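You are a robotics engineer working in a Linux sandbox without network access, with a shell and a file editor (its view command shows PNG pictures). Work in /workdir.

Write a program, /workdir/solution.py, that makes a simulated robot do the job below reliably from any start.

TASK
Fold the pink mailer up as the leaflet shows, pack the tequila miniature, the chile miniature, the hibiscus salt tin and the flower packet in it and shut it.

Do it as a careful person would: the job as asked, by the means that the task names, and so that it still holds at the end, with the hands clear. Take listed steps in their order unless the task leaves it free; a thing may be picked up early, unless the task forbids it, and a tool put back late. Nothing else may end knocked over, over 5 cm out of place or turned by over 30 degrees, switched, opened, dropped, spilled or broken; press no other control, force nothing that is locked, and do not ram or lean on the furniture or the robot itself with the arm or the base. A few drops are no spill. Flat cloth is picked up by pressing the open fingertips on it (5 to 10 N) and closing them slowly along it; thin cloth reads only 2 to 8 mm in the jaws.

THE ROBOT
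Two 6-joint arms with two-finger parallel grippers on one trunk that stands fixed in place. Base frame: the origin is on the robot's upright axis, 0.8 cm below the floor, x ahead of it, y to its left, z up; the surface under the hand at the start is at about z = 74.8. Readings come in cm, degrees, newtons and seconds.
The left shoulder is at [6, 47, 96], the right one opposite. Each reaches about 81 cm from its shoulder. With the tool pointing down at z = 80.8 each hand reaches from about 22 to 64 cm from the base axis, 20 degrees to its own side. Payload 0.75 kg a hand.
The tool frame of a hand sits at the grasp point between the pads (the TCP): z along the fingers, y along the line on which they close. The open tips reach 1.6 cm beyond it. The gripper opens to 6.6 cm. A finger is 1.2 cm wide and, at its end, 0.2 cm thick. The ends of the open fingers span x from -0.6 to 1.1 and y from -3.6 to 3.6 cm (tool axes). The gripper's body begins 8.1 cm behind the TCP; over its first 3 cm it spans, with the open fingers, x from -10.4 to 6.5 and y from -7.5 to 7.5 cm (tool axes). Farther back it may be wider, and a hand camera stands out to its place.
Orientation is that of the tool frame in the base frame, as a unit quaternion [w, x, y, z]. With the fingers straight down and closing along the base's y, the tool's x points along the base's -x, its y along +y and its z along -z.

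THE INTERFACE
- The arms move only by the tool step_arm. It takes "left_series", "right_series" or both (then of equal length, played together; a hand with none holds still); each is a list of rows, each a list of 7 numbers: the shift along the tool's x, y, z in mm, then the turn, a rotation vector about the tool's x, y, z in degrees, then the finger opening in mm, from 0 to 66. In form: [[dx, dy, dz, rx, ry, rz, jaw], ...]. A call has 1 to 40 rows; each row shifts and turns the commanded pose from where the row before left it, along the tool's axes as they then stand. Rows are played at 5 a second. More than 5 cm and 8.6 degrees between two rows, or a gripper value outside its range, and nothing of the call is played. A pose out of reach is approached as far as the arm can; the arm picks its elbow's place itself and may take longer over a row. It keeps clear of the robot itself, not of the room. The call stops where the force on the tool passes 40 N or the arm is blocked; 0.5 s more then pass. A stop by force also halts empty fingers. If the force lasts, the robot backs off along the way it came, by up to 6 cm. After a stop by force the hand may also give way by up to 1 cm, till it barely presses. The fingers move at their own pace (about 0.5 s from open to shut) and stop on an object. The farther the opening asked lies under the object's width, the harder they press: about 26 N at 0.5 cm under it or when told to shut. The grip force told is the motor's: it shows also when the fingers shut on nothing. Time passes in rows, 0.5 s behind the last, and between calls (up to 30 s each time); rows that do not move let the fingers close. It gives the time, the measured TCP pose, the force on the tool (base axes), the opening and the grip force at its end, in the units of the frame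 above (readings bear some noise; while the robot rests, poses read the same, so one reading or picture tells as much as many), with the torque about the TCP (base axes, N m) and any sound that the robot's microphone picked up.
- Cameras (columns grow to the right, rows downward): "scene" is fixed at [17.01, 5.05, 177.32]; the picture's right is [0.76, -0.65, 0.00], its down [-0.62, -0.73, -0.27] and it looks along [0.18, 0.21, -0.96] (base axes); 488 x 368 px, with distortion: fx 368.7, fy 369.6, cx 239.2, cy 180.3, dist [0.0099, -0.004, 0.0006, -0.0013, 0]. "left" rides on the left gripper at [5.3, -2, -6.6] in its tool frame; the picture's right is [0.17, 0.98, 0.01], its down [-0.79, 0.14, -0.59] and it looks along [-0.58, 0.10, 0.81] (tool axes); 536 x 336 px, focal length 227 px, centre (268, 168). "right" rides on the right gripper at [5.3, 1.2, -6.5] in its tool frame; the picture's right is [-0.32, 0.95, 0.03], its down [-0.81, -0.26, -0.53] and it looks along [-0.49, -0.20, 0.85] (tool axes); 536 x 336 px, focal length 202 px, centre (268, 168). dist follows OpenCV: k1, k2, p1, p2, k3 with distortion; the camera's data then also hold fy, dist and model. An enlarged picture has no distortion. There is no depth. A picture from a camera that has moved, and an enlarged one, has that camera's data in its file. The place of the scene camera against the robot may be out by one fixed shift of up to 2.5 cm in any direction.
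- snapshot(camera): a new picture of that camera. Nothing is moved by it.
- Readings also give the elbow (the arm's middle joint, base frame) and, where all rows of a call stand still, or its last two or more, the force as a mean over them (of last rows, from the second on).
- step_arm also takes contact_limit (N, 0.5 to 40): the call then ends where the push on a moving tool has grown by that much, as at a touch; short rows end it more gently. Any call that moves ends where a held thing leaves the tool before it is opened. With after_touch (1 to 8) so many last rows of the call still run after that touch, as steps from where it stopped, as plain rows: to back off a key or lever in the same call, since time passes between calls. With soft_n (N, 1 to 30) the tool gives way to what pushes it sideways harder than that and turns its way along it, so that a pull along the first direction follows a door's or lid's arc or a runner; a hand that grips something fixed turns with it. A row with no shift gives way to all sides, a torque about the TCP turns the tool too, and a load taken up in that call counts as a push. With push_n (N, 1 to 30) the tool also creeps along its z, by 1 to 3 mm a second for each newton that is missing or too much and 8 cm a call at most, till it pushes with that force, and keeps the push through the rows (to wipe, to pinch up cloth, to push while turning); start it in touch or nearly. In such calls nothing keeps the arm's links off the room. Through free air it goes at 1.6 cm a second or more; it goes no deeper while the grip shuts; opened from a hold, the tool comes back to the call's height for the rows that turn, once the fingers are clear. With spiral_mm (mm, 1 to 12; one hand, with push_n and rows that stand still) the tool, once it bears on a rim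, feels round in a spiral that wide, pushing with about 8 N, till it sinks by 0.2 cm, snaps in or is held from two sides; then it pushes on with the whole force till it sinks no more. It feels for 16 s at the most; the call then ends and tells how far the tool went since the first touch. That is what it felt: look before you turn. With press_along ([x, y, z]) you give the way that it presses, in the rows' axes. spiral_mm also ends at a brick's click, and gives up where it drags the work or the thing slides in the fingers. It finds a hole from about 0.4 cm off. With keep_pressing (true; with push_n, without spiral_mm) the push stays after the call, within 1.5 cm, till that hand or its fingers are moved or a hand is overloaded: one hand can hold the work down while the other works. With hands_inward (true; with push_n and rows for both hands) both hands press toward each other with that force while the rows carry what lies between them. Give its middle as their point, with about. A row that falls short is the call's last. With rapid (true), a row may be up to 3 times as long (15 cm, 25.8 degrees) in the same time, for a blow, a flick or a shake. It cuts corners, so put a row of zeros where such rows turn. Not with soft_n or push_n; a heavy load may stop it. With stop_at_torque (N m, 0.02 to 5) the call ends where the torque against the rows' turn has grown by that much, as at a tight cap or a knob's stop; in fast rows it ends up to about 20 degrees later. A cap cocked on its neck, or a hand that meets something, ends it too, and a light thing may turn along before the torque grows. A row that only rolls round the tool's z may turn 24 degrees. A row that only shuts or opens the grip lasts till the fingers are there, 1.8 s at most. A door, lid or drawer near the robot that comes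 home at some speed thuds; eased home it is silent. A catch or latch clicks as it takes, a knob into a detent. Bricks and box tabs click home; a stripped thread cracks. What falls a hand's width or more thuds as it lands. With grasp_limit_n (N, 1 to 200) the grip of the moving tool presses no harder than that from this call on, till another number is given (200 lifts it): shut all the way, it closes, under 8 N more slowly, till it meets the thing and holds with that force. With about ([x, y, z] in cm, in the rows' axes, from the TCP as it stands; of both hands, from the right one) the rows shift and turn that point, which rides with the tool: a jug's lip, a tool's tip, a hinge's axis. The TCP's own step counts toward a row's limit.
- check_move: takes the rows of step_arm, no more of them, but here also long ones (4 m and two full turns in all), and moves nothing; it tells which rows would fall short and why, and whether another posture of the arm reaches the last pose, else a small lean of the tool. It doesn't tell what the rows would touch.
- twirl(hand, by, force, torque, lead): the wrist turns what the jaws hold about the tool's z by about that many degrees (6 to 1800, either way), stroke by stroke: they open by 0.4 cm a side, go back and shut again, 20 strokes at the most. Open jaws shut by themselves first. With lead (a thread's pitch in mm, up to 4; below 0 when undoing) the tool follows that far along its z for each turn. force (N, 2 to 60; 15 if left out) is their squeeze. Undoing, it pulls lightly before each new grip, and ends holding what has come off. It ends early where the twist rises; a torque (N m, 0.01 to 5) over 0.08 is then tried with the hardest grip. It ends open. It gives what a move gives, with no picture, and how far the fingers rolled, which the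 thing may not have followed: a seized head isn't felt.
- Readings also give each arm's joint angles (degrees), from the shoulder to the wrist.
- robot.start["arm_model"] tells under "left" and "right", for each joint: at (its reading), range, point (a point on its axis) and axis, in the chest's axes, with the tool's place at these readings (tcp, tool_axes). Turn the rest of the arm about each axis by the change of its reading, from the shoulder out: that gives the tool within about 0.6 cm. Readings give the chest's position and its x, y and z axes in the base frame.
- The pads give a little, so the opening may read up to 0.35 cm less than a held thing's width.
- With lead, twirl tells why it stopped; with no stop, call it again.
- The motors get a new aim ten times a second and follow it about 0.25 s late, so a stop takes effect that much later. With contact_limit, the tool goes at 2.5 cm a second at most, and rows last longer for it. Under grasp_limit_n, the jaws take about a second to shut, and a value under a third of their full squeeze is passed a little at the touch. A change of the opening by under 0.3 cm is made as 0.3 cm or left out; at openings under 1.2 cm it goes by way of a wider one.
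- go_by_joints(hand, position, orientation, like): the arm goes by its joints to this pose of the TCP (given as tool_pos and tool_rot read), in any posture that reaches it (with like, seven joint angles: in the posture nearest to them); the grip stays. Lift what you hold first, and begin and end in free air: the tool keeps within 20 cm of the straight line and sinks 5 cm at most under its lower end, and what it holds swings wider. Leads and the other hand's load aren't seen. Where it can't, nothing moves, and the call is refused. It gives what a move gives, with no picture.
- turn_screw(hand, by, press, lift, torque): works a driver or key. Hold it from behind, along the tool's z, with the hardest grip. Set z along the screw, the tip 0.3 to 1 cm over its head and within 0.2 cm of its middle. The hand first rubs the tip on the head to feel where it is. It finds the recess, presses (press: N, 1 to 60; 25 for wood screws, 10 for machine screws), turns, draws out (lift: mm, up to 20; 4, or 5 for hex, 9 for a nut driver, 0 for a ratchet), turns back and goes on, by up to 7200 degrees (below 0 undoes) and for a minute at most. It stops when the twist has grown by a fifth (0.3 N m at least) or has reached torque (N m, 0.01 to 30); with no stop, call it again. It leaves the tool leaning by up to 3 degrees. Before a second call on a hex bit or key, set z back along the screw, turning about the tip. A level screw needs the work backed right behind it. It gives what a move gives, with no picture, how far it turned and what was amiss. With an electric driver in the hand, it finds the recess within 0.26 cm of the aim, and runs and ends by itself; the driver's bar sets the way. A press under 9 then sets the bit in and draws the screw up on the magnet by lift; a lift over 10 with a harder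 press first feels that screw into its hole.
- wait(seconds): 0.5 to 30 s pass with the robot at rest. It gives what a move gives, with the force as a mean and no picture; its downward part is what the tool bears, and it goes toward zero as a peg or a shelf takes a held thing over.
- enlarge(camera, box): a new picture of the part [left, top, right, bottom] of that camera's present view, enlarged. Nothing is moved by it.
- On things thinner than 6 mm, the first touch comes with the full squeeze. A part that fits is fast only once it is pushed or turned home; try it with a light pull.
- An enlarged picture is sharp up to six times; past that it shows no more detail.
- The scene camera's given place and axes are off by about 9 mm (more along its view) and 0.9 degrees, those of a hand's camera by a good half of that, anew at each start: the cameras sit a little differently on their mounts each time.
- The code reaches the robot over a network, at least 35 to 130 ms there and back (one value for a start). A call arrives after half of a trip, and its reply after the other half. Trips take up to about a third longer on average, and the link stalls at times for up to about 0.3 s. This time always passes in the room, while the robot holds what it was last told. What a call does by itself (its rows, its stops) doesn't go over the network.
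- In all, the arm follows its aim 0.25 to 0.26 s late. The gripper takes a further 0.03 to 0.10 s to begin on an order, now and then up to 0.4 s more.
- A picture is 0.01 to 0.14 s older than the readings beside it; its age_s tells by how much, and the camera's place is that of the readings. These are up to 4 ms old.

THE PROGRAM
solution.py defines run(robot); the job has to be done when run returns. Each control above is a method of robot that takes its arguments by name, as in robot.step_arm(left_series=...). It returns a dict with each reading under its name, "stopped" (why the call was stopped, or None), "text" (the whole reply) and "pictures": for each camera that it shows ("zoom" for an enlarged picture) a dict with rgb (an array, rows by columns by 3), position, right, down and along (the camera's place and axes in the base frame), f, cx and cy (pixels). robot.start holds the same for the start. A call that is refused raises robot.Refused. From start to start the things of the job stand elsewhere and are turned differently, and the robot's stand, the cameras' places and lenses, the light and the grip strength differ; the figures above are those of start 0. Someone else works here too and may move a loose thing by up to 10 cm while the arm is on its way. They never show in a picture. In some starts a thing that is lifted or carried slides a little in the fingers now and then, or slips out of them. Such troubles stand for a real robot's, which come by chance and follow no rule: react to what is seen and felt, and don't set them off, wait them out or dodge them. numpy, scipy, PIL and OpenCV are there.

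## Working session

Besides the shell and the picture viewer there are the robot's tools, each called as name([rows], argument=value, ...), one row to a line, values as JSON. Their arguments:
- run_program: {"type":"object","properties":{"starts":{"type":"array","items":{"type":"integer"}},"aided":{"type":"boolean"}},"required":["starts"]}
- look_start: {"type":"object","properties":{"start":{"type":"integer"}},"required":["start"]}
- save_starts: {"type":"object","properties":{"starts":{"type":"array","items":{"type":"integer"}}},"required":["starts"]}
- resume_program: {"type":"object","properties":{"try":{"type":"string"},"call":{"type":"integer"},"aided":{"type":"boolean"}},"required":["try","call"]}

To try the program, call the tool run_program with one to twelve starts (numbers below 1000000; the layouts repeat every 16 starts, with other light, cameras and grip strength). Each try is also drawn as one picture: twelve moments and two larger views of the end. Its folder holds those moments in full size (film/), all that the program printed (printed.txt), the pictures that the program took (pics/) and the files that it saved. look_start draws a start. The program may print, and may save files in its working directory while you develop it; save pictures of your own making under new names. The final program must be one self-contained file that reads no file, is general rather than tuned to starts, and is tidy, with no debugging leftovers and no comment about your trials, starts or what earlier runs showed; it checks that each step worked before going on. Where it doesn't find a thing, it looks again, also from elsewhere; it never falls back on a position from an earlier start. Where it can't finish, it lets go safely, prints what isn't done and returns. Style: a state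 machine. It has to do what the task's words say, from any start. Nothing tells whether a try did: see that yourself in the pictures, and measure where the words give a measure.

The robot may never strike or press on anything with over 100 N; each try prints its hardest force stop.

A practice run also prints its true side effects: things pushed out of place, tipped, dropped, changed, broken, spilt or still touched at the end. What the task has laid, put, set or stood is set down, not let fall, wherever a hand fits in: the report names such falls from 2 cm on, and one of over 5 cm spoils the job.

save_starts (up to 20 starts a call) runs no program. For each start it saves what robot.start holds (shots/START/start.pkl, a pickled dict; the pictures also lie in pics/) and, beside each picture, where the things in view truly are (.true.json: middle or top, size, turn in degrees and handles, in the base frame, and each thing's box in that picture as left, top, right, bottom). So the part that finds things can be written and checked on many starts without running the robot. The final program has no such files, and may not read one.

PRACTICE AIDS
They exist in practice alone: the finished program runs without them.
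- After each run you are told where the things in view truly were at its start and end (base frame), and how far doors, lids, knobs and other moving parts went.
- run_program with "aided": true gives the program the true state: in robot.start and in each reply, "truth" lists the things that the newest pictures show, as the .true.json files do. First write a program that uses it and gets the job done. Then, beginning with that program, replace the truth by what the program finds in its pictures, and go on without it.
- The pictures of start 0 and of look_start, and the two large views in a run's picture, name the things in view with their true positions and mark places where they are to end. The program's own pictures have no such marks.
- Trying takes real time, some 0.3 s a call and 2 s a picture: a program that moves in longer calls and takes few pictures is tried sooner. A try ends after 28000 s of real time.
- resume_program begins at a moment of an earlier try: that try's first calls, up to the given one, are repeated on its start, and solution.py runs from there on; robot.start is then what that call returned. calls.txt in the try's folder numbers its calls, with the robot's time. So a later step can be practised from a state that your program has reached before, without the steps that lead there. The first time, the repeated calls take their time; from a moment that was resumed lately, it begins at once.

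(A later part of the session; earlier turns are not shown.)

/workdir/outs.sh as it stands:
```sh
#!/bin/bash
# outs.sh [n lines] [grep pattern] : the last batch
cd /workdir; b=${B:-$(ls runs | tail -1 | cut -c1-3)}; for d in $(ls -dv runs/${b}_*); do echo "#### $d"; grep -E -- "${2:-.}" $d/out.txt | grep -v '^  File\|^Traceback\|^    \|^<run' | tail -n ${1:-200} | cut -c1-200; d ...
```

```bash
cd /workdir && ./outs.sh 150 '^[^ ]|^  [^cles]|clicks|>>'
```

```text
#### runs/067_start14
  pinch 0.18
[309] front_ear: FW=89 | [ 0.4  0.  -0.8]
[316] fold_ear: RFE=92 | [-0.1 -0.   0.1]
=== back_ear at call 316, 490s, cpu 1
[322] back_ear: FW=84 | [-0.  -0.1 -0.1]
  pinch 0.19
[332] back_ear: BW=90 | [-0.1  0.5  0.6]
[339] fold_ear: RBE=87 | [-0.1 -0.1 -0.5]
=== raise_side at call 339, 537s, cpu 1
  up [3.14 4.97] -0.55
[351] raise_edge: RWT=5 RIW=12 | [-0.5  0.1 -0.9]
[356] raise_side: ROW=34 RWT=19 RIW=29 | [-0.2  0.1 -0.1]
[360] raise_side: RFE=92 RBE=89 ROW=88 RWT=62 RIW=31 | [ 0.1 -0.1  0.2]
=== roll_side at call 360, 571s, cpu 2
  wall 0.79 [ 8.76 -0.73  6.01]
[366] roll_side: RFE=98 RBE=113 ROW=91 RWT=85 RIW=20 | [-0.6  0.4 -0.3]
[371] roll_side: FW=88 BW=90 LLW=2 RFE=92 RBE=89 ROW=82 RWT=60 RIW=18 | [ 0.7 -0.3  0.8]
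[380] roll_side: ROW=67 RWT=56 | [ 0.  -0.   0.1]
  clicks 0
TROUBLE roll_side the tabs of the right inner wall are not home
[383] experiment:  | [ 0.  0. -0.]
BW=90 LLW=2 RBE=88 RFE=92 RIW=17 ROW=67 RWT=56
07:01
```

```bash
cd /workdir && wc -l src/* dev/*.py | tail -40 && cat mk.sh && cat dev/x30.py && cat dev/common.py && cat dev/hooks.py
```

```text
    28 dev/rig2.py
    10 dev/sub.py
    13 dev/t1.py
    24 dev/t10.py
     5 dev/t2.py
    12 dev/t3.py
    13 dev/t4.py
    10 dev/t5.py
    18 dev/t6.py
    19 dev/t7.py
    15 dev/t8.py
     9 dev/t9.py
    12 dev/x1.py
    20 dev/x10.py
     8 dev/x11.py
    15 dev/x12.py
    67 dev/x13.py
    17 dev/x14.py
    32 dev/x15.py
    47 dev/x16.py
    45 dev/x17.py
    49 dev/x18.py
    56 dev/x19.py
    19 dev/x2.py
    64 dev/x20.py
    36 dev/x21.py
    20 dev/x22.py
    66 dev/x23.py
     9 dev/x24.py
    64 dev/x25.py
    20 dev/x26.py
    21 dev/x3.py
     1 dev/x30.py
    16 dev/x4.py
    15 dev/x5.py
    21 dev/x6.py
    19 dev/x7.py
    26 dev/x8.py
    26 dev/x9.py
  3313 total
#!/bin/bash
# mk.sh experiment.py [run call]
cd /workdir; { cat src/*.py dev/hooks.py dev/common.py dev/$1; if [ -n "$2" ]; then echo "RESUME='$(ls -d /workdir/runs/$2* | head -1)/ck_$3.pkl'"; else echo "RESUME=None"; fi; } > solution.py; python3 -m py_compile solution.py
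FIRST='front_ear'; R0=4.8; K1=(8.9,2.6,84)
def look(j,angles={},slack=1):
    j.box=j.box.bent(angles)
    if DRY: return
    import sys; f=sys._getframe(1); tag=f'{f.f_code.co_name}'
    j.robot.tag=tag; fresh={}; n0=len(LOG)
    j.scene_picture(j.box.corners()); fresh.update(j.robot.fresh)
    for a in j.arms: j.picture(a.hand); fresh.update(j.robot.fresh)
    j.robot.fresh=fresh; j.robot.tag=''; T=true_box(fresh)
    if not hasattr(j,'bridge'): j.bridge=j.box.place@inv(T)
    was=j.box; j.box=j.box.moved(j.bridge@T).bent({n:t['now'] for n,t in fresh.items() if 'now' in t})
    for e in LOG[n0:]: e.update(look=n0,moved=dict(angles),slack=slack,true=(j.box.place,dict(j.box.angles)),known=[n for n,t in fresh.items() if 'now' in t])
    ch=' '.join(f"{short(n)}={v:.0f}" for n,v in j.box.angles.items() if n in angles or abs(v-was.angles[n])>=2)
    note(f'[{j.robot.n}] {tag}:',ch,'|',untwist(inv(was.place)@j.box.place)[[0,1,5]].round(1))
Job.look=look
STOP=None
def experiment(j,name):
    name=globals().get('FIRST') or name; fails=0
    while name not in('done',STOP):
        try: name=getattr(j,name)()
        except Trouble as t:
            note('TROUBLE',name,t); fails+=1
            if name not in('clear','pack') or fails>6 or DRY:
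                j.look(); note(angles(j)); raise
            for a in j.arms:
                if not a.parked:
                    j.grip(a,6.6,grasp_limit_n=200); j.move(a,shifted(a.aim,4*Z))
        keep(j,name)

# ---- development only
import pickle, os, time, traceback, glob
np.set_printoptions(precision=2,suppress=True,linewidth=220)
_OUT=None; LOG=[]; DRY=False
def note(*a):
    global _OUT
    if _OUT is None: _OUT=open('out.txt','w')
    print(*[round(x,2) if isinstance(x,float) else x for x in a],file=_OUT,flush=True)
class Spy:
    def __init__(s,robot): s.r=robot; s.start=robot.start; s.Refused=robot.Refused; s.n=0; s.truth={}; s.fresh={}; s.clock=0; s.tag=''; s.job=None; s.eat(robot.start)
    def eat(s,r):
        s.clock=r.get('clock',s.clock); s.fresh={t['name'].replace('pink mailer ',''):t for t in r.get('truth') or []}; s.truth.update(s.fresh)
    def __getattr__(s,name):
        def call(**k):
            s.n+=1; r=getattr(s.r,name)(**k); s.eat(r)
            for l in r['text'].split('\n'):
                if ('reach' in l or not l.startswith(('left','right','clock','chest','stops so','hardest'))) and name not in('snapshot','enlarge','check_move') : note('   >>',s.n,l)
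            for c,p in (r.get('pictures') or {}).items():
                j=s.job; cam=k.get('camera',c)
                LOG.append(dict(tag=f'{s.tag} #{s.n}',cam=cam,pic=p,truth=dict(s.fresh),box=(j.box.place,dict(j.box.angles)) if hasattr(j,'box') else None,fix=getattr(j,'scene_fix',None),
                   arms={a.hand:dict(q=a.q+a.offset,tip=a.tip,opening=a.opening,camera=a.camera(p) if a.hand==cam else None) for a in j.arms}))
            return r
        return call
def short(n): return ''.join(w[0] for w in n.split()).upper() if n!='lid' else 'LID'
def angles(j): return ' '.join(f"{short(n)}={t['now']:.0f}" for n,t in sorted(j.robot.fresh.items()) if 'now' in t and abs(t['now'])>=1)
def state(j,tag=''):
    B=inv(j.box.place); t=j.robot.fresh.get('pink mailer')
    note(f'[{j.robot.n} {j.robot.clock:.0f}s] {tag}:',*[f"{a.hand[0]} {apply(B,a.tip[:3,3]).round(1)} e{(B[:3,:3]@(a.tip[:3,3]-a.aim[:3,3])).round(1)}" for a in j.arms if abs(a.goal-REST[a.hand]).max()>8],'|',angles(j),'|',*((t['centre'],t['yaw'],t['tilt']) if t else ()))
def peek(j,tag,cams=('scene',),at=(0,3,4),half=25):
    old=j.robot.tag; j.robot.tag=tag; fresh={}
    for c in cams:
        if c=='scene':
            sc=j.robot.start['pictures']['scene']; C=inv(j.scene_fix@camera_pose(sc)); p=apply(C@j.box.place,at); u=pixels(sc,p); w=half*sc['f']/p[2]
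            j.robot.enlarge(camera='scene',box=[int(v) for v in np.clip([u[0]-w,u[1]-w*.75,u[0]+w,u[1]+w*.75],0,[488,368,488,368])])
        else: j.robot.snapshot(camera=c)
        fresh.update(j.robot.fresh)
    j.robot.fresh=fresh; state(j,tag); j.robot.tag=old
def keep(j,name):
    d=dict(j.__dict__); r=d.pop('robot'); arms=[dict(a.__dict__,chain=None) for a in d.pop('arms')]; d['load']=None; d['worker']=getattr(d.get('worker'),'hand','right'); d.pop('left'); d.pop('right'); d['box']=(j.box.place,j.box.angles); d['items']=[i.__dict__ for i in j.items]; d['room']=j.room.__dict__
    pickle.dump((d,arms,r.start,name),open(f'ck_{r.n}.pkl','wb')); note(f'=== {name} at call {r.n}, {r.clock:.0f}s, cpu {time.process_time():.0f}')
def restore(robot,path):
    d,arms,start,name=pickle.load(open(path,'rb')); now=robot.start; robot.start=start; robot.n=int(path.split('_')[-1][:-4])
    j=Job(robot); j.__dict__.update(d); j.box=Mailer(*j.box) if isinstance(j.box,tuple) else Mailer(j.box)
    j.room=Room(); j.room.__dict__.update(d['room']); j.items=things()
    for i,s in zip(j.items,d['items']): i.__dict__.update(s)
    for a,s in zip(j.arms,arms): s.pop('chain'); a.__dict__.update(s)
    j.worker=getattr(j,d.get('worker','right'))
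    if name!='explore': j.choose_spots()
    return j,name
def run(robot):
    robot=Spy(robot)
    try:
        j,name=restore(robot,RESUME) if RESUME else (Job(robot),'calibrate')
        robot.job=j; experiment(j,name)
    except Exception: note(traceback.format_exc())
    finally:
        for e in LOG: e['pic']=dict(e['pic'])
        pickle.dump(LOG,open('log.pkl','wb')); pickle.dump(MOT,open('mot.pkl','wb'))
PIV={'front wall':(0,-5.9),'back wall':(0,5.9),'left outer wall':(-9.87,0),'right outer wall':(9.87,0)}
FLAT={'left wall top':(-15.93,0),'right wall top':(15.93,0),'left inner wall':(-16.62,0),'right inner wall':(16.62,0)}
def true_box(T):
    m=T['pink mailer']; P=[((0,0),m['centre'])]+[(p,T[n]['pivot']) for n,p in PIV.items() if n in T]
    P+=[(p,T[n]['pivot']) for n,p in FLAT.items() if n in T and T[n]['pivot'][2]<m['centre'][2]+.6]
    ax=[(n,heading(T[n]['axis'])) for n in T if 'axis' in T[n] and (n in PIV or n in FLAT or n in('lid','tuck flap'))]
    def f(x):
        B=flat_pose(x[0],x[1],0,x[2])
        return np.r_[np.concatenate([(apply(B,(*a,0))-b)[:2] for a,b in P])/.03,(x[2]-m['yaw'])/.3,[wrap(x[2]-h,90)/.3 for n,h in ax[:1]]]
    x=least_squares(f,[*m['centre'][:2],m['yaw']]).x
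    return flat_pose(x[0],x[1],0,x[2])
def see_truth(j,tag='see',cams=('scene',)):
    peek(j,tag,cams); T=true_box(j.robot.fresh)
    if not hasattr(j,'bridge'): j.bridge=j.box.place@inv(T)
    j.box=j.box.moved(j.bridge@T).bent({n:t['now'] for n,t in j.robot.fresh.items() if 'now' in t})
def closeup(j,arm,finger,tag,half=26):
    if DRY: return
    p=j.robot.start['pictures'][arm.hand]; u=pixels(p,apply(inv(arm.mount@twist(arm.mount_error)),Y*arm.side*finger*(arm.opening/2+.2)))
    j.robot.tag=tag; j.robot.enlarge(camera=arm.hand,box=[int(v) for v in (u[0]-half*1.4,u[1]-half,u[0]+half*1.4,u[1]+half)])

MOT=[]
_take=Body.take
def take(self,reply):
    q0=[a.q for a in self.arms]; _take(self,reply)
    MOT.append([dict(n=self.robot.n,q0=p,q=a.q,cmd=a.chain.ik(a.told@Chain.TIP,a.q)[0],goal=a.goal-a.offset,lead=a.lead,bias=a.bias,play=a.play,push=a.push,force=a.force,torque=reply[a.hand+'_torque']) for a,p in zip(self.arms,q0)])
Body.take=take
```

```bash
cd /workdir && cat src/50_job.py
```

```text
# ---------------------------------------------------------------- the job

class Job(Porter):
    """The state machine: each state does one step, checks it and names the next."""

    def choose_spots(self):
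        """Where the mailer lies while its front and back walls are raised, while its sides are folded, and while it is packed."""
        self.wall_spot, self.side_spot, self.pack_spot = (
            flat_pose(35, y, self.table + CARD, yaw) for y, yaw in ((8, -12), (np.clip(self.room.right + 35, 8.5, 12), -90), (np.clip(self.room.right + 30.5, 5, 7), -90)))

    def blank_way(self):
        """Poses of the flat blank on its way to its spot, between the trunk and the leaflet."""
        middle, end, way = pose(5.5 * Y), self.wall_spot, []
        for T in glide(self.box.place @ middle, end @ middle, yaw_between(self.box.place, end), 25)[1:]:
            T = T @ inv(middle)
            T = shifted(T, max(0, 10 - apply(T, RIM)[:, 0].min()) * X)
            way.append(max((shifted(T, -back * X) for back in np.arange(0, 6, 0.25)), key=lambda S: min(1, self.room.distances(apply(S, RIM)).min())))
        return way

    def busy_points(self):
        """Points of the table that the mailer or the hands will pass over."""
        A, B = self.wall_spot, self.side_spot
        flaps = RIM[abs(RIM[:, 1]) < 7]
        points = [apply(T, RIM[::2]) for T in self.blank_way()] + [apply(T, flaps) for T in glide(A, B, yaw_between(A, B))]
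        points.append(apply(A, lattice((-3, 0, 3), (-15, -13, 31, 33), 0).reshape(-1, 3)))
        points.append(apply(B, lattice(np.r_[-33:-22:2, 23:34:2], (-5, -2.5, 0, 2), 0).reshape(-1, 3)))
        return np.vstack(points) - CARD * Z

    def haul(self, arm, way, lift=0, press=0):
        G = inv(self.box.place) @ arm.aim
        self.move(arm, *[shifted(T, lift * Z) @ G for T in way], step=1.2, turn=4, push=-press * Z)
        self.box = self.box.moved(way[-1])
        self.look(slack=4)

    def raise_edge(self, arm, panel, edge, height, bend, *scoop):
        """Scoop a panel until its edge stays so high that a fingertip fits under it."""
        crease, length, azimuth, roll, angle, force = scoop
        for elevation, jaw, more in ((82, 3, 0), (85, 3, 0), (80, 0, 0), (88, 3, 1), (82, 3, 2), (None, 0, 0)):
            if self.box.point(panel, *edge)[2] > height:
                return
            if elevation:
                self.scoop(arm, crease, length, (azimuth, elevation, roll), jaw, angle, force + more)
                self.look(bend)
        raise Trouble('the %s does not come up' % panel)

    def expect(self, low, high, *names):
        for name in names:
            if not low <= self.box.angles[name] <= high:
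                raise Trouble('the %s stands at %.0f degrees' % (name, self.box.angles[name]))

    # -------- getting ready

    def calibrate(self):
        """Find the blank and use it to calibrate both arms and all three cameras."""
        self.items, self.room, self.tone, self.load, self.rng = things(), Room(), {}, None, np.random.default_rng(0)
        self.play({arm: arm.swing(REST[arm.hand]) for arm in self.arms})
        scene = self.picture('scene')
        camera = camera_pose(scene)
        rough = camera @ fit_blank(scene, inv(camera) @ search_blank(scene, camera, 74.6))[0]
        blank, fits = flat_pose(*rough[:2, 3], 74.6, heading(rough[:3, 0])), []
        for arm in self.arms:
            self.box, self.table = Mailer(blank), blank[2, 3] - CARD
            fits += self.study_blank(arm)
            blank, misses = calibrate_arms(self.arms, fits, blank)
        note('cal', untwist(blank), misses.round(1))
        if np.median(misses) > 5:
            raise Trouble('the cameras disagree about the mailer')
        self.box, self.table, self.scene_fix = Mailer(blank), blank[2, 3] - CARD, blank @ inv(rough)
        scene = self.scene_picture(apply(blank, RIM))
        self.scene_fix = calibrate_camera(scene, self.scene_fix @ camera_pose(scene), blank)
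        self.tone['scene'] = table_tone([(scene, inv(self.scene_fix @ camera_pose(scene)) @ blank)])
        return 'explore'

    def explore(self):
        views = self.look_round()
        self.room = map_room(views, self.box)
        note('room', self.room.turn, self.room.near, self.room.right, self.room.left, self.room.low[3, 0], self.room.high[3, 0])
        self.choose_spots()
        self.locate(views)
        self.look()
        return 'clear'

    def clear(self):
        """Set aside the items that lie where the mailer will be folded."""
        self.locate()
        busy = self.busy_points()
        for item in self.items:
            if item.distances(busy).min() < 1.1:
                self.set_aside(item, busy)
                return 'clear'
        return 'place'

    def place(self):
        """Slide the blank to its spot by the fingertips, spread in one of its slots."""
        left, right = self.arms
        end, way = self.wall_spot, self.blank_way()
        if close(self.box.place, end, 1.2, 4):
            return 'lift_lid'

        def reach(key):
            G = inv(self.box.place) @ self.place_of(left, key)
            q, count, ease = left.solve(shifted(self.box.place @ G, 2 * Z)), 0, 1
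            for T in [] if q is None else way:
                q, miss = left.chain.ik(T @ G, q)
                gaps = self.gaps(left, q, 0)
                room = min(gaps['room'].min() / 5, gaps['own arm'].min() / 5, (q[2] - 25) / 40, (160 - abs(q[5])) / 30)
                if miss > 0.05 or room < 0.1:
                    break
                count, ease = count + 1, min(ease, room)
            return count, ease

        self.park(right)
        x, y, _, *attitude, _ = key = max(((x, y, 0, 0, 90, roll, 0) for x in (9.2, -9.2) for y in (3.1, -3.1) for roll in (90, -90)), key=reach)
        note('slot', key, reach(key))
        way = way[:max(1, reach(key)[0])]
        self.go(left, (x, y, 2, *attitude, 0))
        for aside in (0, -0.1, 0.1, -0.05, 0.05, -0.2, 0.2):
            self.look()
            at = (x + aside * np.sign(x), y)
            self.trace(left, (*at, 0.9, *attitude, 0), (*at, 0.4, *attitude, 0), step=0.4)
            self.settle(left)
            self.trace(left, *[(*at, z, *attitude, 0, 0, 0, -force) for z, force in ((0.2, 0), (-0.15, 2), (-0.15, 5))], step=0.3)
            self.grip(left, 1.3)
            note('  tap', left.opening, self.tip_of(left))
            if left.opening < 0.7:
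                break
            self.let_go(left, 1)
        else:
            raise Trouble('the fingertips miss the slot')
        for leg in np.array_split(way, math.ceil(len(way) / 8)) + [way[-1:]]:
            if left.opening < 0.7 and not close(self.box.place, way[-1], 0.5, 1.5):
                self.haul(left, leg, press=2)
                note('  hauled', left.opening, self.tip_of(left))
        if left.opening < 0.7:
            holds = [(x, -4, 0, azimuth - heading(self.box.place[:3, 0]), 55, 0, 4) for x in (7, 2, -3) for azimuth in (60, 75, 90)]
            x, y, _, *attitude, jaw = max(holds, key=lambda key: self.ease(right, self.place_of(right, key)))
            self.hold(right, x, y, attitude, jaw=jaw)
        self.grip(left, 0)
        self.let_go(left)
        self.let_go(right)
        self.park(left)
        self.look()
        return 'place'

    # -------- front and back walls

    def lift_lid(self):
        left, right = self.arms
        self.hold(right, 2, -1, (85, 55, 0))
        self.look()
        self.raise_edge(left, 'tuck flap', (0, 29.2), 1.2, {'lid': 8}, (-1, 11.98), 17.22, 270, 90, 35, 11)
        self.let_go(right)
        return 'front_wall'

    @staticmethod
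    def front_key(angle, force=0, press=0):
        return (*behind((0, -5.9), 90, 6.18, 4.8, angle, 69, 0.6), 90, np.interp(angle, (70, 135), (50, 32)), 0, 6,
                0, force * sin(angle), force * cos(angle) - press)

    def front_wall(self):
        """Bend the front wall well past upright and keep it there, which also holds the blank."""
        left, right = self.arms
        self.go(right, (3, -14, 4, 90, 80, 90, 3))
        self.hold(left, -1, -0.5, (285, 48, 0))
        self.look()
        self.raise_edge(right, 'front wall', (3, -12.08), 1.5, {'front wall': 23}, (3, -5.9), 6.18, 90, 90, 55, 12)
        rest = self.box.angles['front wall']
        keys = np.array([self.front_key(a, min(4, (a - rest) / 6)) for a in span(max(rest, 19), 135, 10)])
        self.go(right, offset(keys[0], 0, -1.2, 1))
        self.trace(right, offset(keys[0], 0, -1.2, 0), *keys, self.front_key(136, 6, 9))
        self.look({'front wall': 135})
        self.expect(115, 180, 'front wall')
        self.let_go(left)
        return 'back_wall'

    def back_wall(self):
        """Swing the lid over by its end, then bend the back wall well past upright."""
        left, right = self.arms

        def far(angle, radius=None):
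            radius = radius or np.interp(angle, (0, 8, 20), (22.2, 21.8, 21))
            return 0, 5.9 + radius * cos(angle), 0.1 + radius * sin(angle), 265, np.interp(angle, (0, 12, 90, 180), (50, 25, 25, 55)), 90, 0

        def near(angle, force=0):
            return (0, 5.9 + 8.6 * cos(angle), 8.6 * sin(angle), 265, np.interp(angle, (50, 90, 160), (20, 25, 55)), 90, 0,
                    0, -force * sin(angle), force * cos(angle))

        self.go(left, (0, 30.8, 3, 265, 55, 90, 0))
        self.look()
        self.trace(left, far(0, 24.2), far(0))
        self.trace(left, *[far(a) for a in span(0, 115, 4)], *[far(a) for a in span(115, 40, 8)], step=2)
        self.look({'back wall': 45, 'lid': 14})
        self.expect(35, 180, 'back wall')
        self.go(left, near(38))
        self.trace(left, *[near(a, min(2.5, (a - 38) / 20)) for a in span(38, 120)])
        self.trace(left, *[near(a, 3) for a in span(120, 138)], near(139, 5), step=0.6)
        self.wait(20)
        self.trace(left, *[near(a) for a in span(139, 70)])
        self.trace(right, *[self.front_key(a) for a in span(135, 60, 12)])
        self.look({'back wall': 80, 'lid': 12, 'front wall': 80})
        self.expect(65, 110, 'front wall', 'back wall')
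        self.park()
        return 'turn'

    def turn(self):
        """Take the mailer by its front wall to where both hands reach its sides."""
        left = self.left
        end = self.side_spot
        self.look()
        if close(self.box.place, end, 1.5, 5):
            self.worker = self.right
            return 'front_ear'
        _, y, z = self.box.point('front wall', 0, -9, -CARD / 2)
        self.pinch(left, self.place_of(left, (3, y, z, 90, self.box.angles['front wall'], -90, 0)), 3)
        self.look()
        for leg in np.array_split(glide(self.box.place, end, yaw_between(self.box.place, end)), 2):
            self.haul(left, leg, lift=0.1)
        self.unpinch(left)
        return 'turn'

    # -------- ears and side walls: first the right ones, then the left ones, while the other hand holds the mailer

    def names(self, *parts):
        return [self.worker.hand + ' ' + part for part in parts]

    def fold_ear(self, part, way, azimuths, elevation):
        """Bend an ear well past square, so that it stays inside."""
        name, = self.names(part)
        wall = self.box.point(PANELS[name].parent, 0, 9 * way, -CARD / 2)[1]

        def key(angle, force=0):
            off = np.interp(angle, (0, 60), (0.7, 0.3))
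            return (9.5 + 4 * cos(angle) + off * sin(angle), wall - way * (4 * sin(angle) - off * cos(angle)), 3,
                    np.interp(angle, (0, 70, 135), azimuths), elevation, 0, 0, -force * sin(angle), -way * force * cos(angle), 0)

        self.go(self.worker, offset(key(-18), 3, 0, 1))
        self.trace(self.worker, *[key(a, np.clip(a / 60, 0, 2)) for a in span(-18, 138, 12)])
        self.wait(15)
        self.trace(self.worker, key(138), key(110), offset(key(80), 3.5, 0, 0))
        self.look({name: 78})
        self.expect(60, 120, name)

    def front_ear(self):
        if self.worker is self.right:
            self.anchor(self.left, (4, -5.9, 2.5, 180, 70, 180, 0))
            self.look({'front wall': 90})
        self.fold_ear('front ear', -1, (185, 172, 168), 50)
        return 'back_ear'

    def back_ear(self):
        left = self.left
        if self.worker is self.right:
            self.unpinch(left)
            self.look({'front wall': 85})
            self.pinch(left, self.place_of(left, (7.5, 7, 4.2, 180, 32, 0, 0)), 6)
            self.trace(left, (7.5, 6.1, 4.2, 180, 32, 0, 0, 0, 0, -8))
            self.look({'back wall': 88})
        self.fold_ear('back ear', 1, (205, 180, 158), 35)
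        return 'raise_side'

    @staticmethod
    def side_key(x, z, elevation=90, roll=-90, jaw=0, force=0):
        return x, -1.5, z, 180, elevation, roll, jaw, 0, 0, -force

    def roll_key(self, angle, radius):
        """One fingertip on the inner wall, the other finger beside the outer wall."""
        x = 9.2 + radius * cos(angle) + 0.3 * sin(angle)
        return self.side_key(x, 5.9 + radius * sin(angle) - 0.2 * cos(angle), jaw=10.1 - x)

    def raise_side(self):
        """Raise the outer wall against the ears and lay the inner wall over them."""
        arm, key = self.worker, self.side_key
        outer, top, inner = self.names('outer wall', 'wall top', 'inner wall')

        def under(angle):
            radius = np.interp(angle, (0, 24), (11.2, 10.3))
            return key(9.87 + radius * cos(angle), 0.1 + radius * sin(angle), np.interp(angle, (0, 20), (55, 45)), 0)

        self.raise_edge(arm, inner, (arm.side * 22.7, 0), 1.7, {top: 22}, (16.1, 0), 6.6, 180, -90 * arm.side, 58, 10)
        self.go(arm, key(23.6, 2, 62, 0), -1)
        self.trace(arm, key(23.2, 0.1, 60, 0), *[under(a) for a in span(0, 52)], finger=-1)
        self.look({outer: 42})
        self.expect(25, 90, outer)
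        self.trace(arm, under(52), key(10, 8.2, 55, 0), key(8.3, 7.3, 70, -30), key(7, 6.3, 85, -70), key(5.5, 6.2, jaw=2), self.roll_key(180, 4.5), finger=-1)
        self.look({outer: 90, top: 78, inner: 15, **dict.fromkeys(self.names('front ear', 'back ear'), 90)})
        return 'roll_side'

    def roll_side(self):
        """Squeeze the inner wall down against the outer one and press its tabs into the slots."""
        arm, key = self.worker, self.side_key
        top, inner = self.names('wall top', 'inner wall')
        self.trace(arm, *[self.roll_key(a, 4.8) for a in span(180, 240, 8)], finger=-1)
        self.heard = ''
        for _ in range(8):
            self.trace(arm, self.roll_key(240, R0), key(*K1, jaw=0.9), finger=-1)
            self.grip(arm, 0)
            note('  wall', arm.opening, self.tip_of(arm))
            self.look()
            if arm.opening < 1.3:
                break
            self.grip(arm, 2.8)
        else:
            raise Trouble('the %s does not go down' % inner)
        self.grip(arm, 3)
        self.trace(arm, key(9.5, 3, jaw=3), key(9.5, 8, jaw=3))
        self.look({top: 80, inner: 98, 'front wall': 88, 'back wall': 90})
        self.trace(arm, key(9.3, 8), key(9.3, 6.6))
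        self.settle(arm)
        self.trace(arm, key(9.3, 6.3, force=3), key(9.3, 6.1, force=8), key(9.3, 6.1, force=8), key(9.3, 6.1, force=15))
        self.trace(arm, key(9.3, 6.3), key(9.3, 9))
        self.look()
        note('  clicks', self.heard.count('click'))
        if self.box.point(inner, arm.side * 22.7, 0)[0] * arm.side < 8.7:
            raise Trouble('the tabs of the %s are not home' % inner)
        return 'change_hands' if arm is self.right else 'shift_box'

    def change_hands(self):
        self.anchor(self.right, self.side_key(9.5, 3))
        self.unpinch(self.left)
        self.trace(self.left, (19, 5.9, 10, 180, 32, 0, 3))
        self.worker = self.left
        self.look()
        return 'front_ear'

    def shift_box(self):
        self.park(self.left)
        self.haul(self.right, [self.pack_spot], lift=0.1)
        self.unpinch(self.right)
        self.park()
        self.look()
        return 'pack'

    # -------- packing

    def pack(self):
        """Each hand stacks the items of its side in its half of the box."""
        self.locate()
        item = next((item for item in self.items if item.stack is None), None)
        if item is None:
            self.park()
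            self.look()
            return 'wings'
        arm = self.arm_for(item)
        self.park(self.other(arm))
        room, G = self.best_grasp(arm, item, item.place, PACKING_LEANS)
        note('pack', item.name, untwist(item.place)[[0, 1, 5]], room)
        if room < 0.3:
            self.set_aside(item, apply(self.box.place, lattice(np.arange(-16, 17, 2), np.arange(-16, 17, 2), -CARD).reshape(-1, 3)))
            return 'pack'
        level = sum(other.HEIGHT for other in self.items if other.stack == arm.side)
        yaw = 90 - heading(G[:3, 0])
        G = self.take_up(arm, item, G)

        def at(x, y, z):
            return self.box.place @ flat_pose(arm.side * x, y, z, yaw)

        rows = self.ferry(arm, item, G, at(17.5, -3, -CARD), [at(16, -3, 5), at(13, -3, 7.2), at(4, -2, 7.2), at(3.1, -0.8, 6.6), at(3.1, 0.1, level + 0.8)])
        self.set_down(arm, item, G, rows, at(3.1, 0.1, level), arm.opening + 0.7)
        item.stack = arm.side
        self.move(arm, shifted(arm.aim, self.box.place[:3, :3] @ (0, -2, 9 - level)))
        self.look()
        return 'pack'

    # -------- the lid

    def wings(self):
        """Twist both wings square and lower the lid until they are inside the walls."""
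        def grip(arm, lid, wing):
            name = arm.hand + ' lid wing'
            return self.on_panel(arm, name, {'lid': lid, name: wing}, (12.3, 19.2, -0.15), (-sin(12), -cos(12), 0), (cos(12), -sin(12), 0))

        lid, plan = self.box.angles['lid'], {}
        for arm in self.arms:
            self.travel(arm, grip(arm, lid, 0) @ pose(-5 * Z), 4)
        self.play({arm: arm.line([grip(arm, lid, 0)]) for arm in self.arms})
        self.play({arm: [(arm.goal, 0, FREE)] * 2 for arm in self.arms})
        note('  wings', [arm.opening for arm in self.arms])
        self.look()
        way = [(lid + (10 - lid) * wing / 94, wing) for wing in span(0, 94)] + [(lid, 94) for lid in span(10, 46, 4)] + [(48, 90)]
        self.play({arm: arm.line([grip(arm, *step) for step in way], 0, 3, 8, push=-1.5 * Z) for arm in self.arms})
        self.look({'lid': 46, 'left lid wing': 90, 'right lid wing': 90})
        self.expect(80, 110, 'left lid wing', 'right lid wing')
        return 'tuck'

    def leave_wing(self, arm):
        self.unpinch(arm, 1.3, 3.5)
        self.move(arm, shifted(arm.aim, self.box.place[:3, :3] @ (8 * arm.side, 0, 3)))

    def tuck(self):
        """Crease the tuck flap while the right hand holds the box down by the lid's hinge."""
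        left, right = self.arms

        def grip(lid, flap):
            return self.on_panel(left, 'tuck flap', {'lid': lid, 'tuck flap': flap}, (6.6, 26.6, -0.15), -X, Y)

        def hinge(z, force=0):
            return 3.5, 5, z, 180, 50, 0, 0, -0.1 * force, -0.2 * force, -force

        self.leave_wing(left)
        self.look()
        lid = self.box.angles['lid']
        self.pinch(left, grip(lid, self.box.angles['tuck flap']), 4)
        self.leave_wing(right)
        self.move(left, *[grip(a, 0) for a in span(lid, 66)], step=1.5)
        self.look({'lid': 66})
        self.go(right, hinge(9))
        self.trace(right, hinge(7.2))
        self.settle(right)
        self.trace(right, hinge(6.6, 3), hinge(6.5, 7), hinge(6.5, 13))
        self.look()
        self.move(left, *[grip(np.interp(a, (0, 40, 100), (66, 56, 52)), a) for a in span(0, 100)], step=1.5)
        self.wait(10)
        self.grip(left, 1)
        self.move(left, grip(52, 92), grip(52, 75), grip(52, 75) @ pose(-5 * Z))
        self.look({'lid': 54, 'tuck flap': 55})
        self.expect(35, 120, 'tuck flap')
        return 'shut'

    def shut(self):
        """Lead the tuck flap in behind the front wall and press the lid home."""
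        left, right = self.arms

        def flap(lid, angle, out, force, jaw, press):
            point = self.box.bent({'lid': lid, 'tuck flap': angle}).point('tuck flap', 0, 27, -0.5 - out)
            return (*point, 100, 55, -90, jaw, 0, -force * cos(lid + angle), -force * sin(lid + angle) - press)

        def top(lid, out=0, force=0):
            return (*self.box.bent({'lid': lid}).point('lid', 0, 22.3, -0.5 - out), 100, 70, -90, 0, 0, 0, -force)

        rest = self.box.angles['lid'], self.box.angles['tuck flap']
        marks = [(*rest, 0, 1, 6.4, 0), (55, 113, 0, 5, 6.4, 0), (55, 113, 0, 4, 3.7, 0), (62, 113, 0, 3, 3.7, 4), (69, 108, 0, 2, 3.7, 4)]
        self.go(left, flap(*rest, 2, 0, 6.4, 0), 1)
        for a, b in zip(marks, marks[1:]):
            self.trace(left, *[flap(*mark) for mark in np.linspace(a, b, 6)], finger=1, step=0.5)
        self.trace(left, flap(69, 102, 0, 0, 6, 0), flap(64, 102, 3, 0, 6, 0), finger=1)
        self.look({'lid': 74, 'tuck flap': 101})
        self.expect(88, 130, 'tuck flap')
        lid = self.box.angles['lid']
        self.go(left, top(lid, 2))
        self.trace(left, *[top(a, 0, 3) for a in span(lid, 90, 3)], top(90, 0, 6), top(90, 0, 12))
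        self.wait(10)
        self.let_go(right)
        self.let_go(left)
        self.box = self.box.bent({'lid': 90, 'tuck flap': 90})
        self.park()
        self.look({'lid': 90})
        self.expect(86, 100, 'lid')
        return 'done'
```

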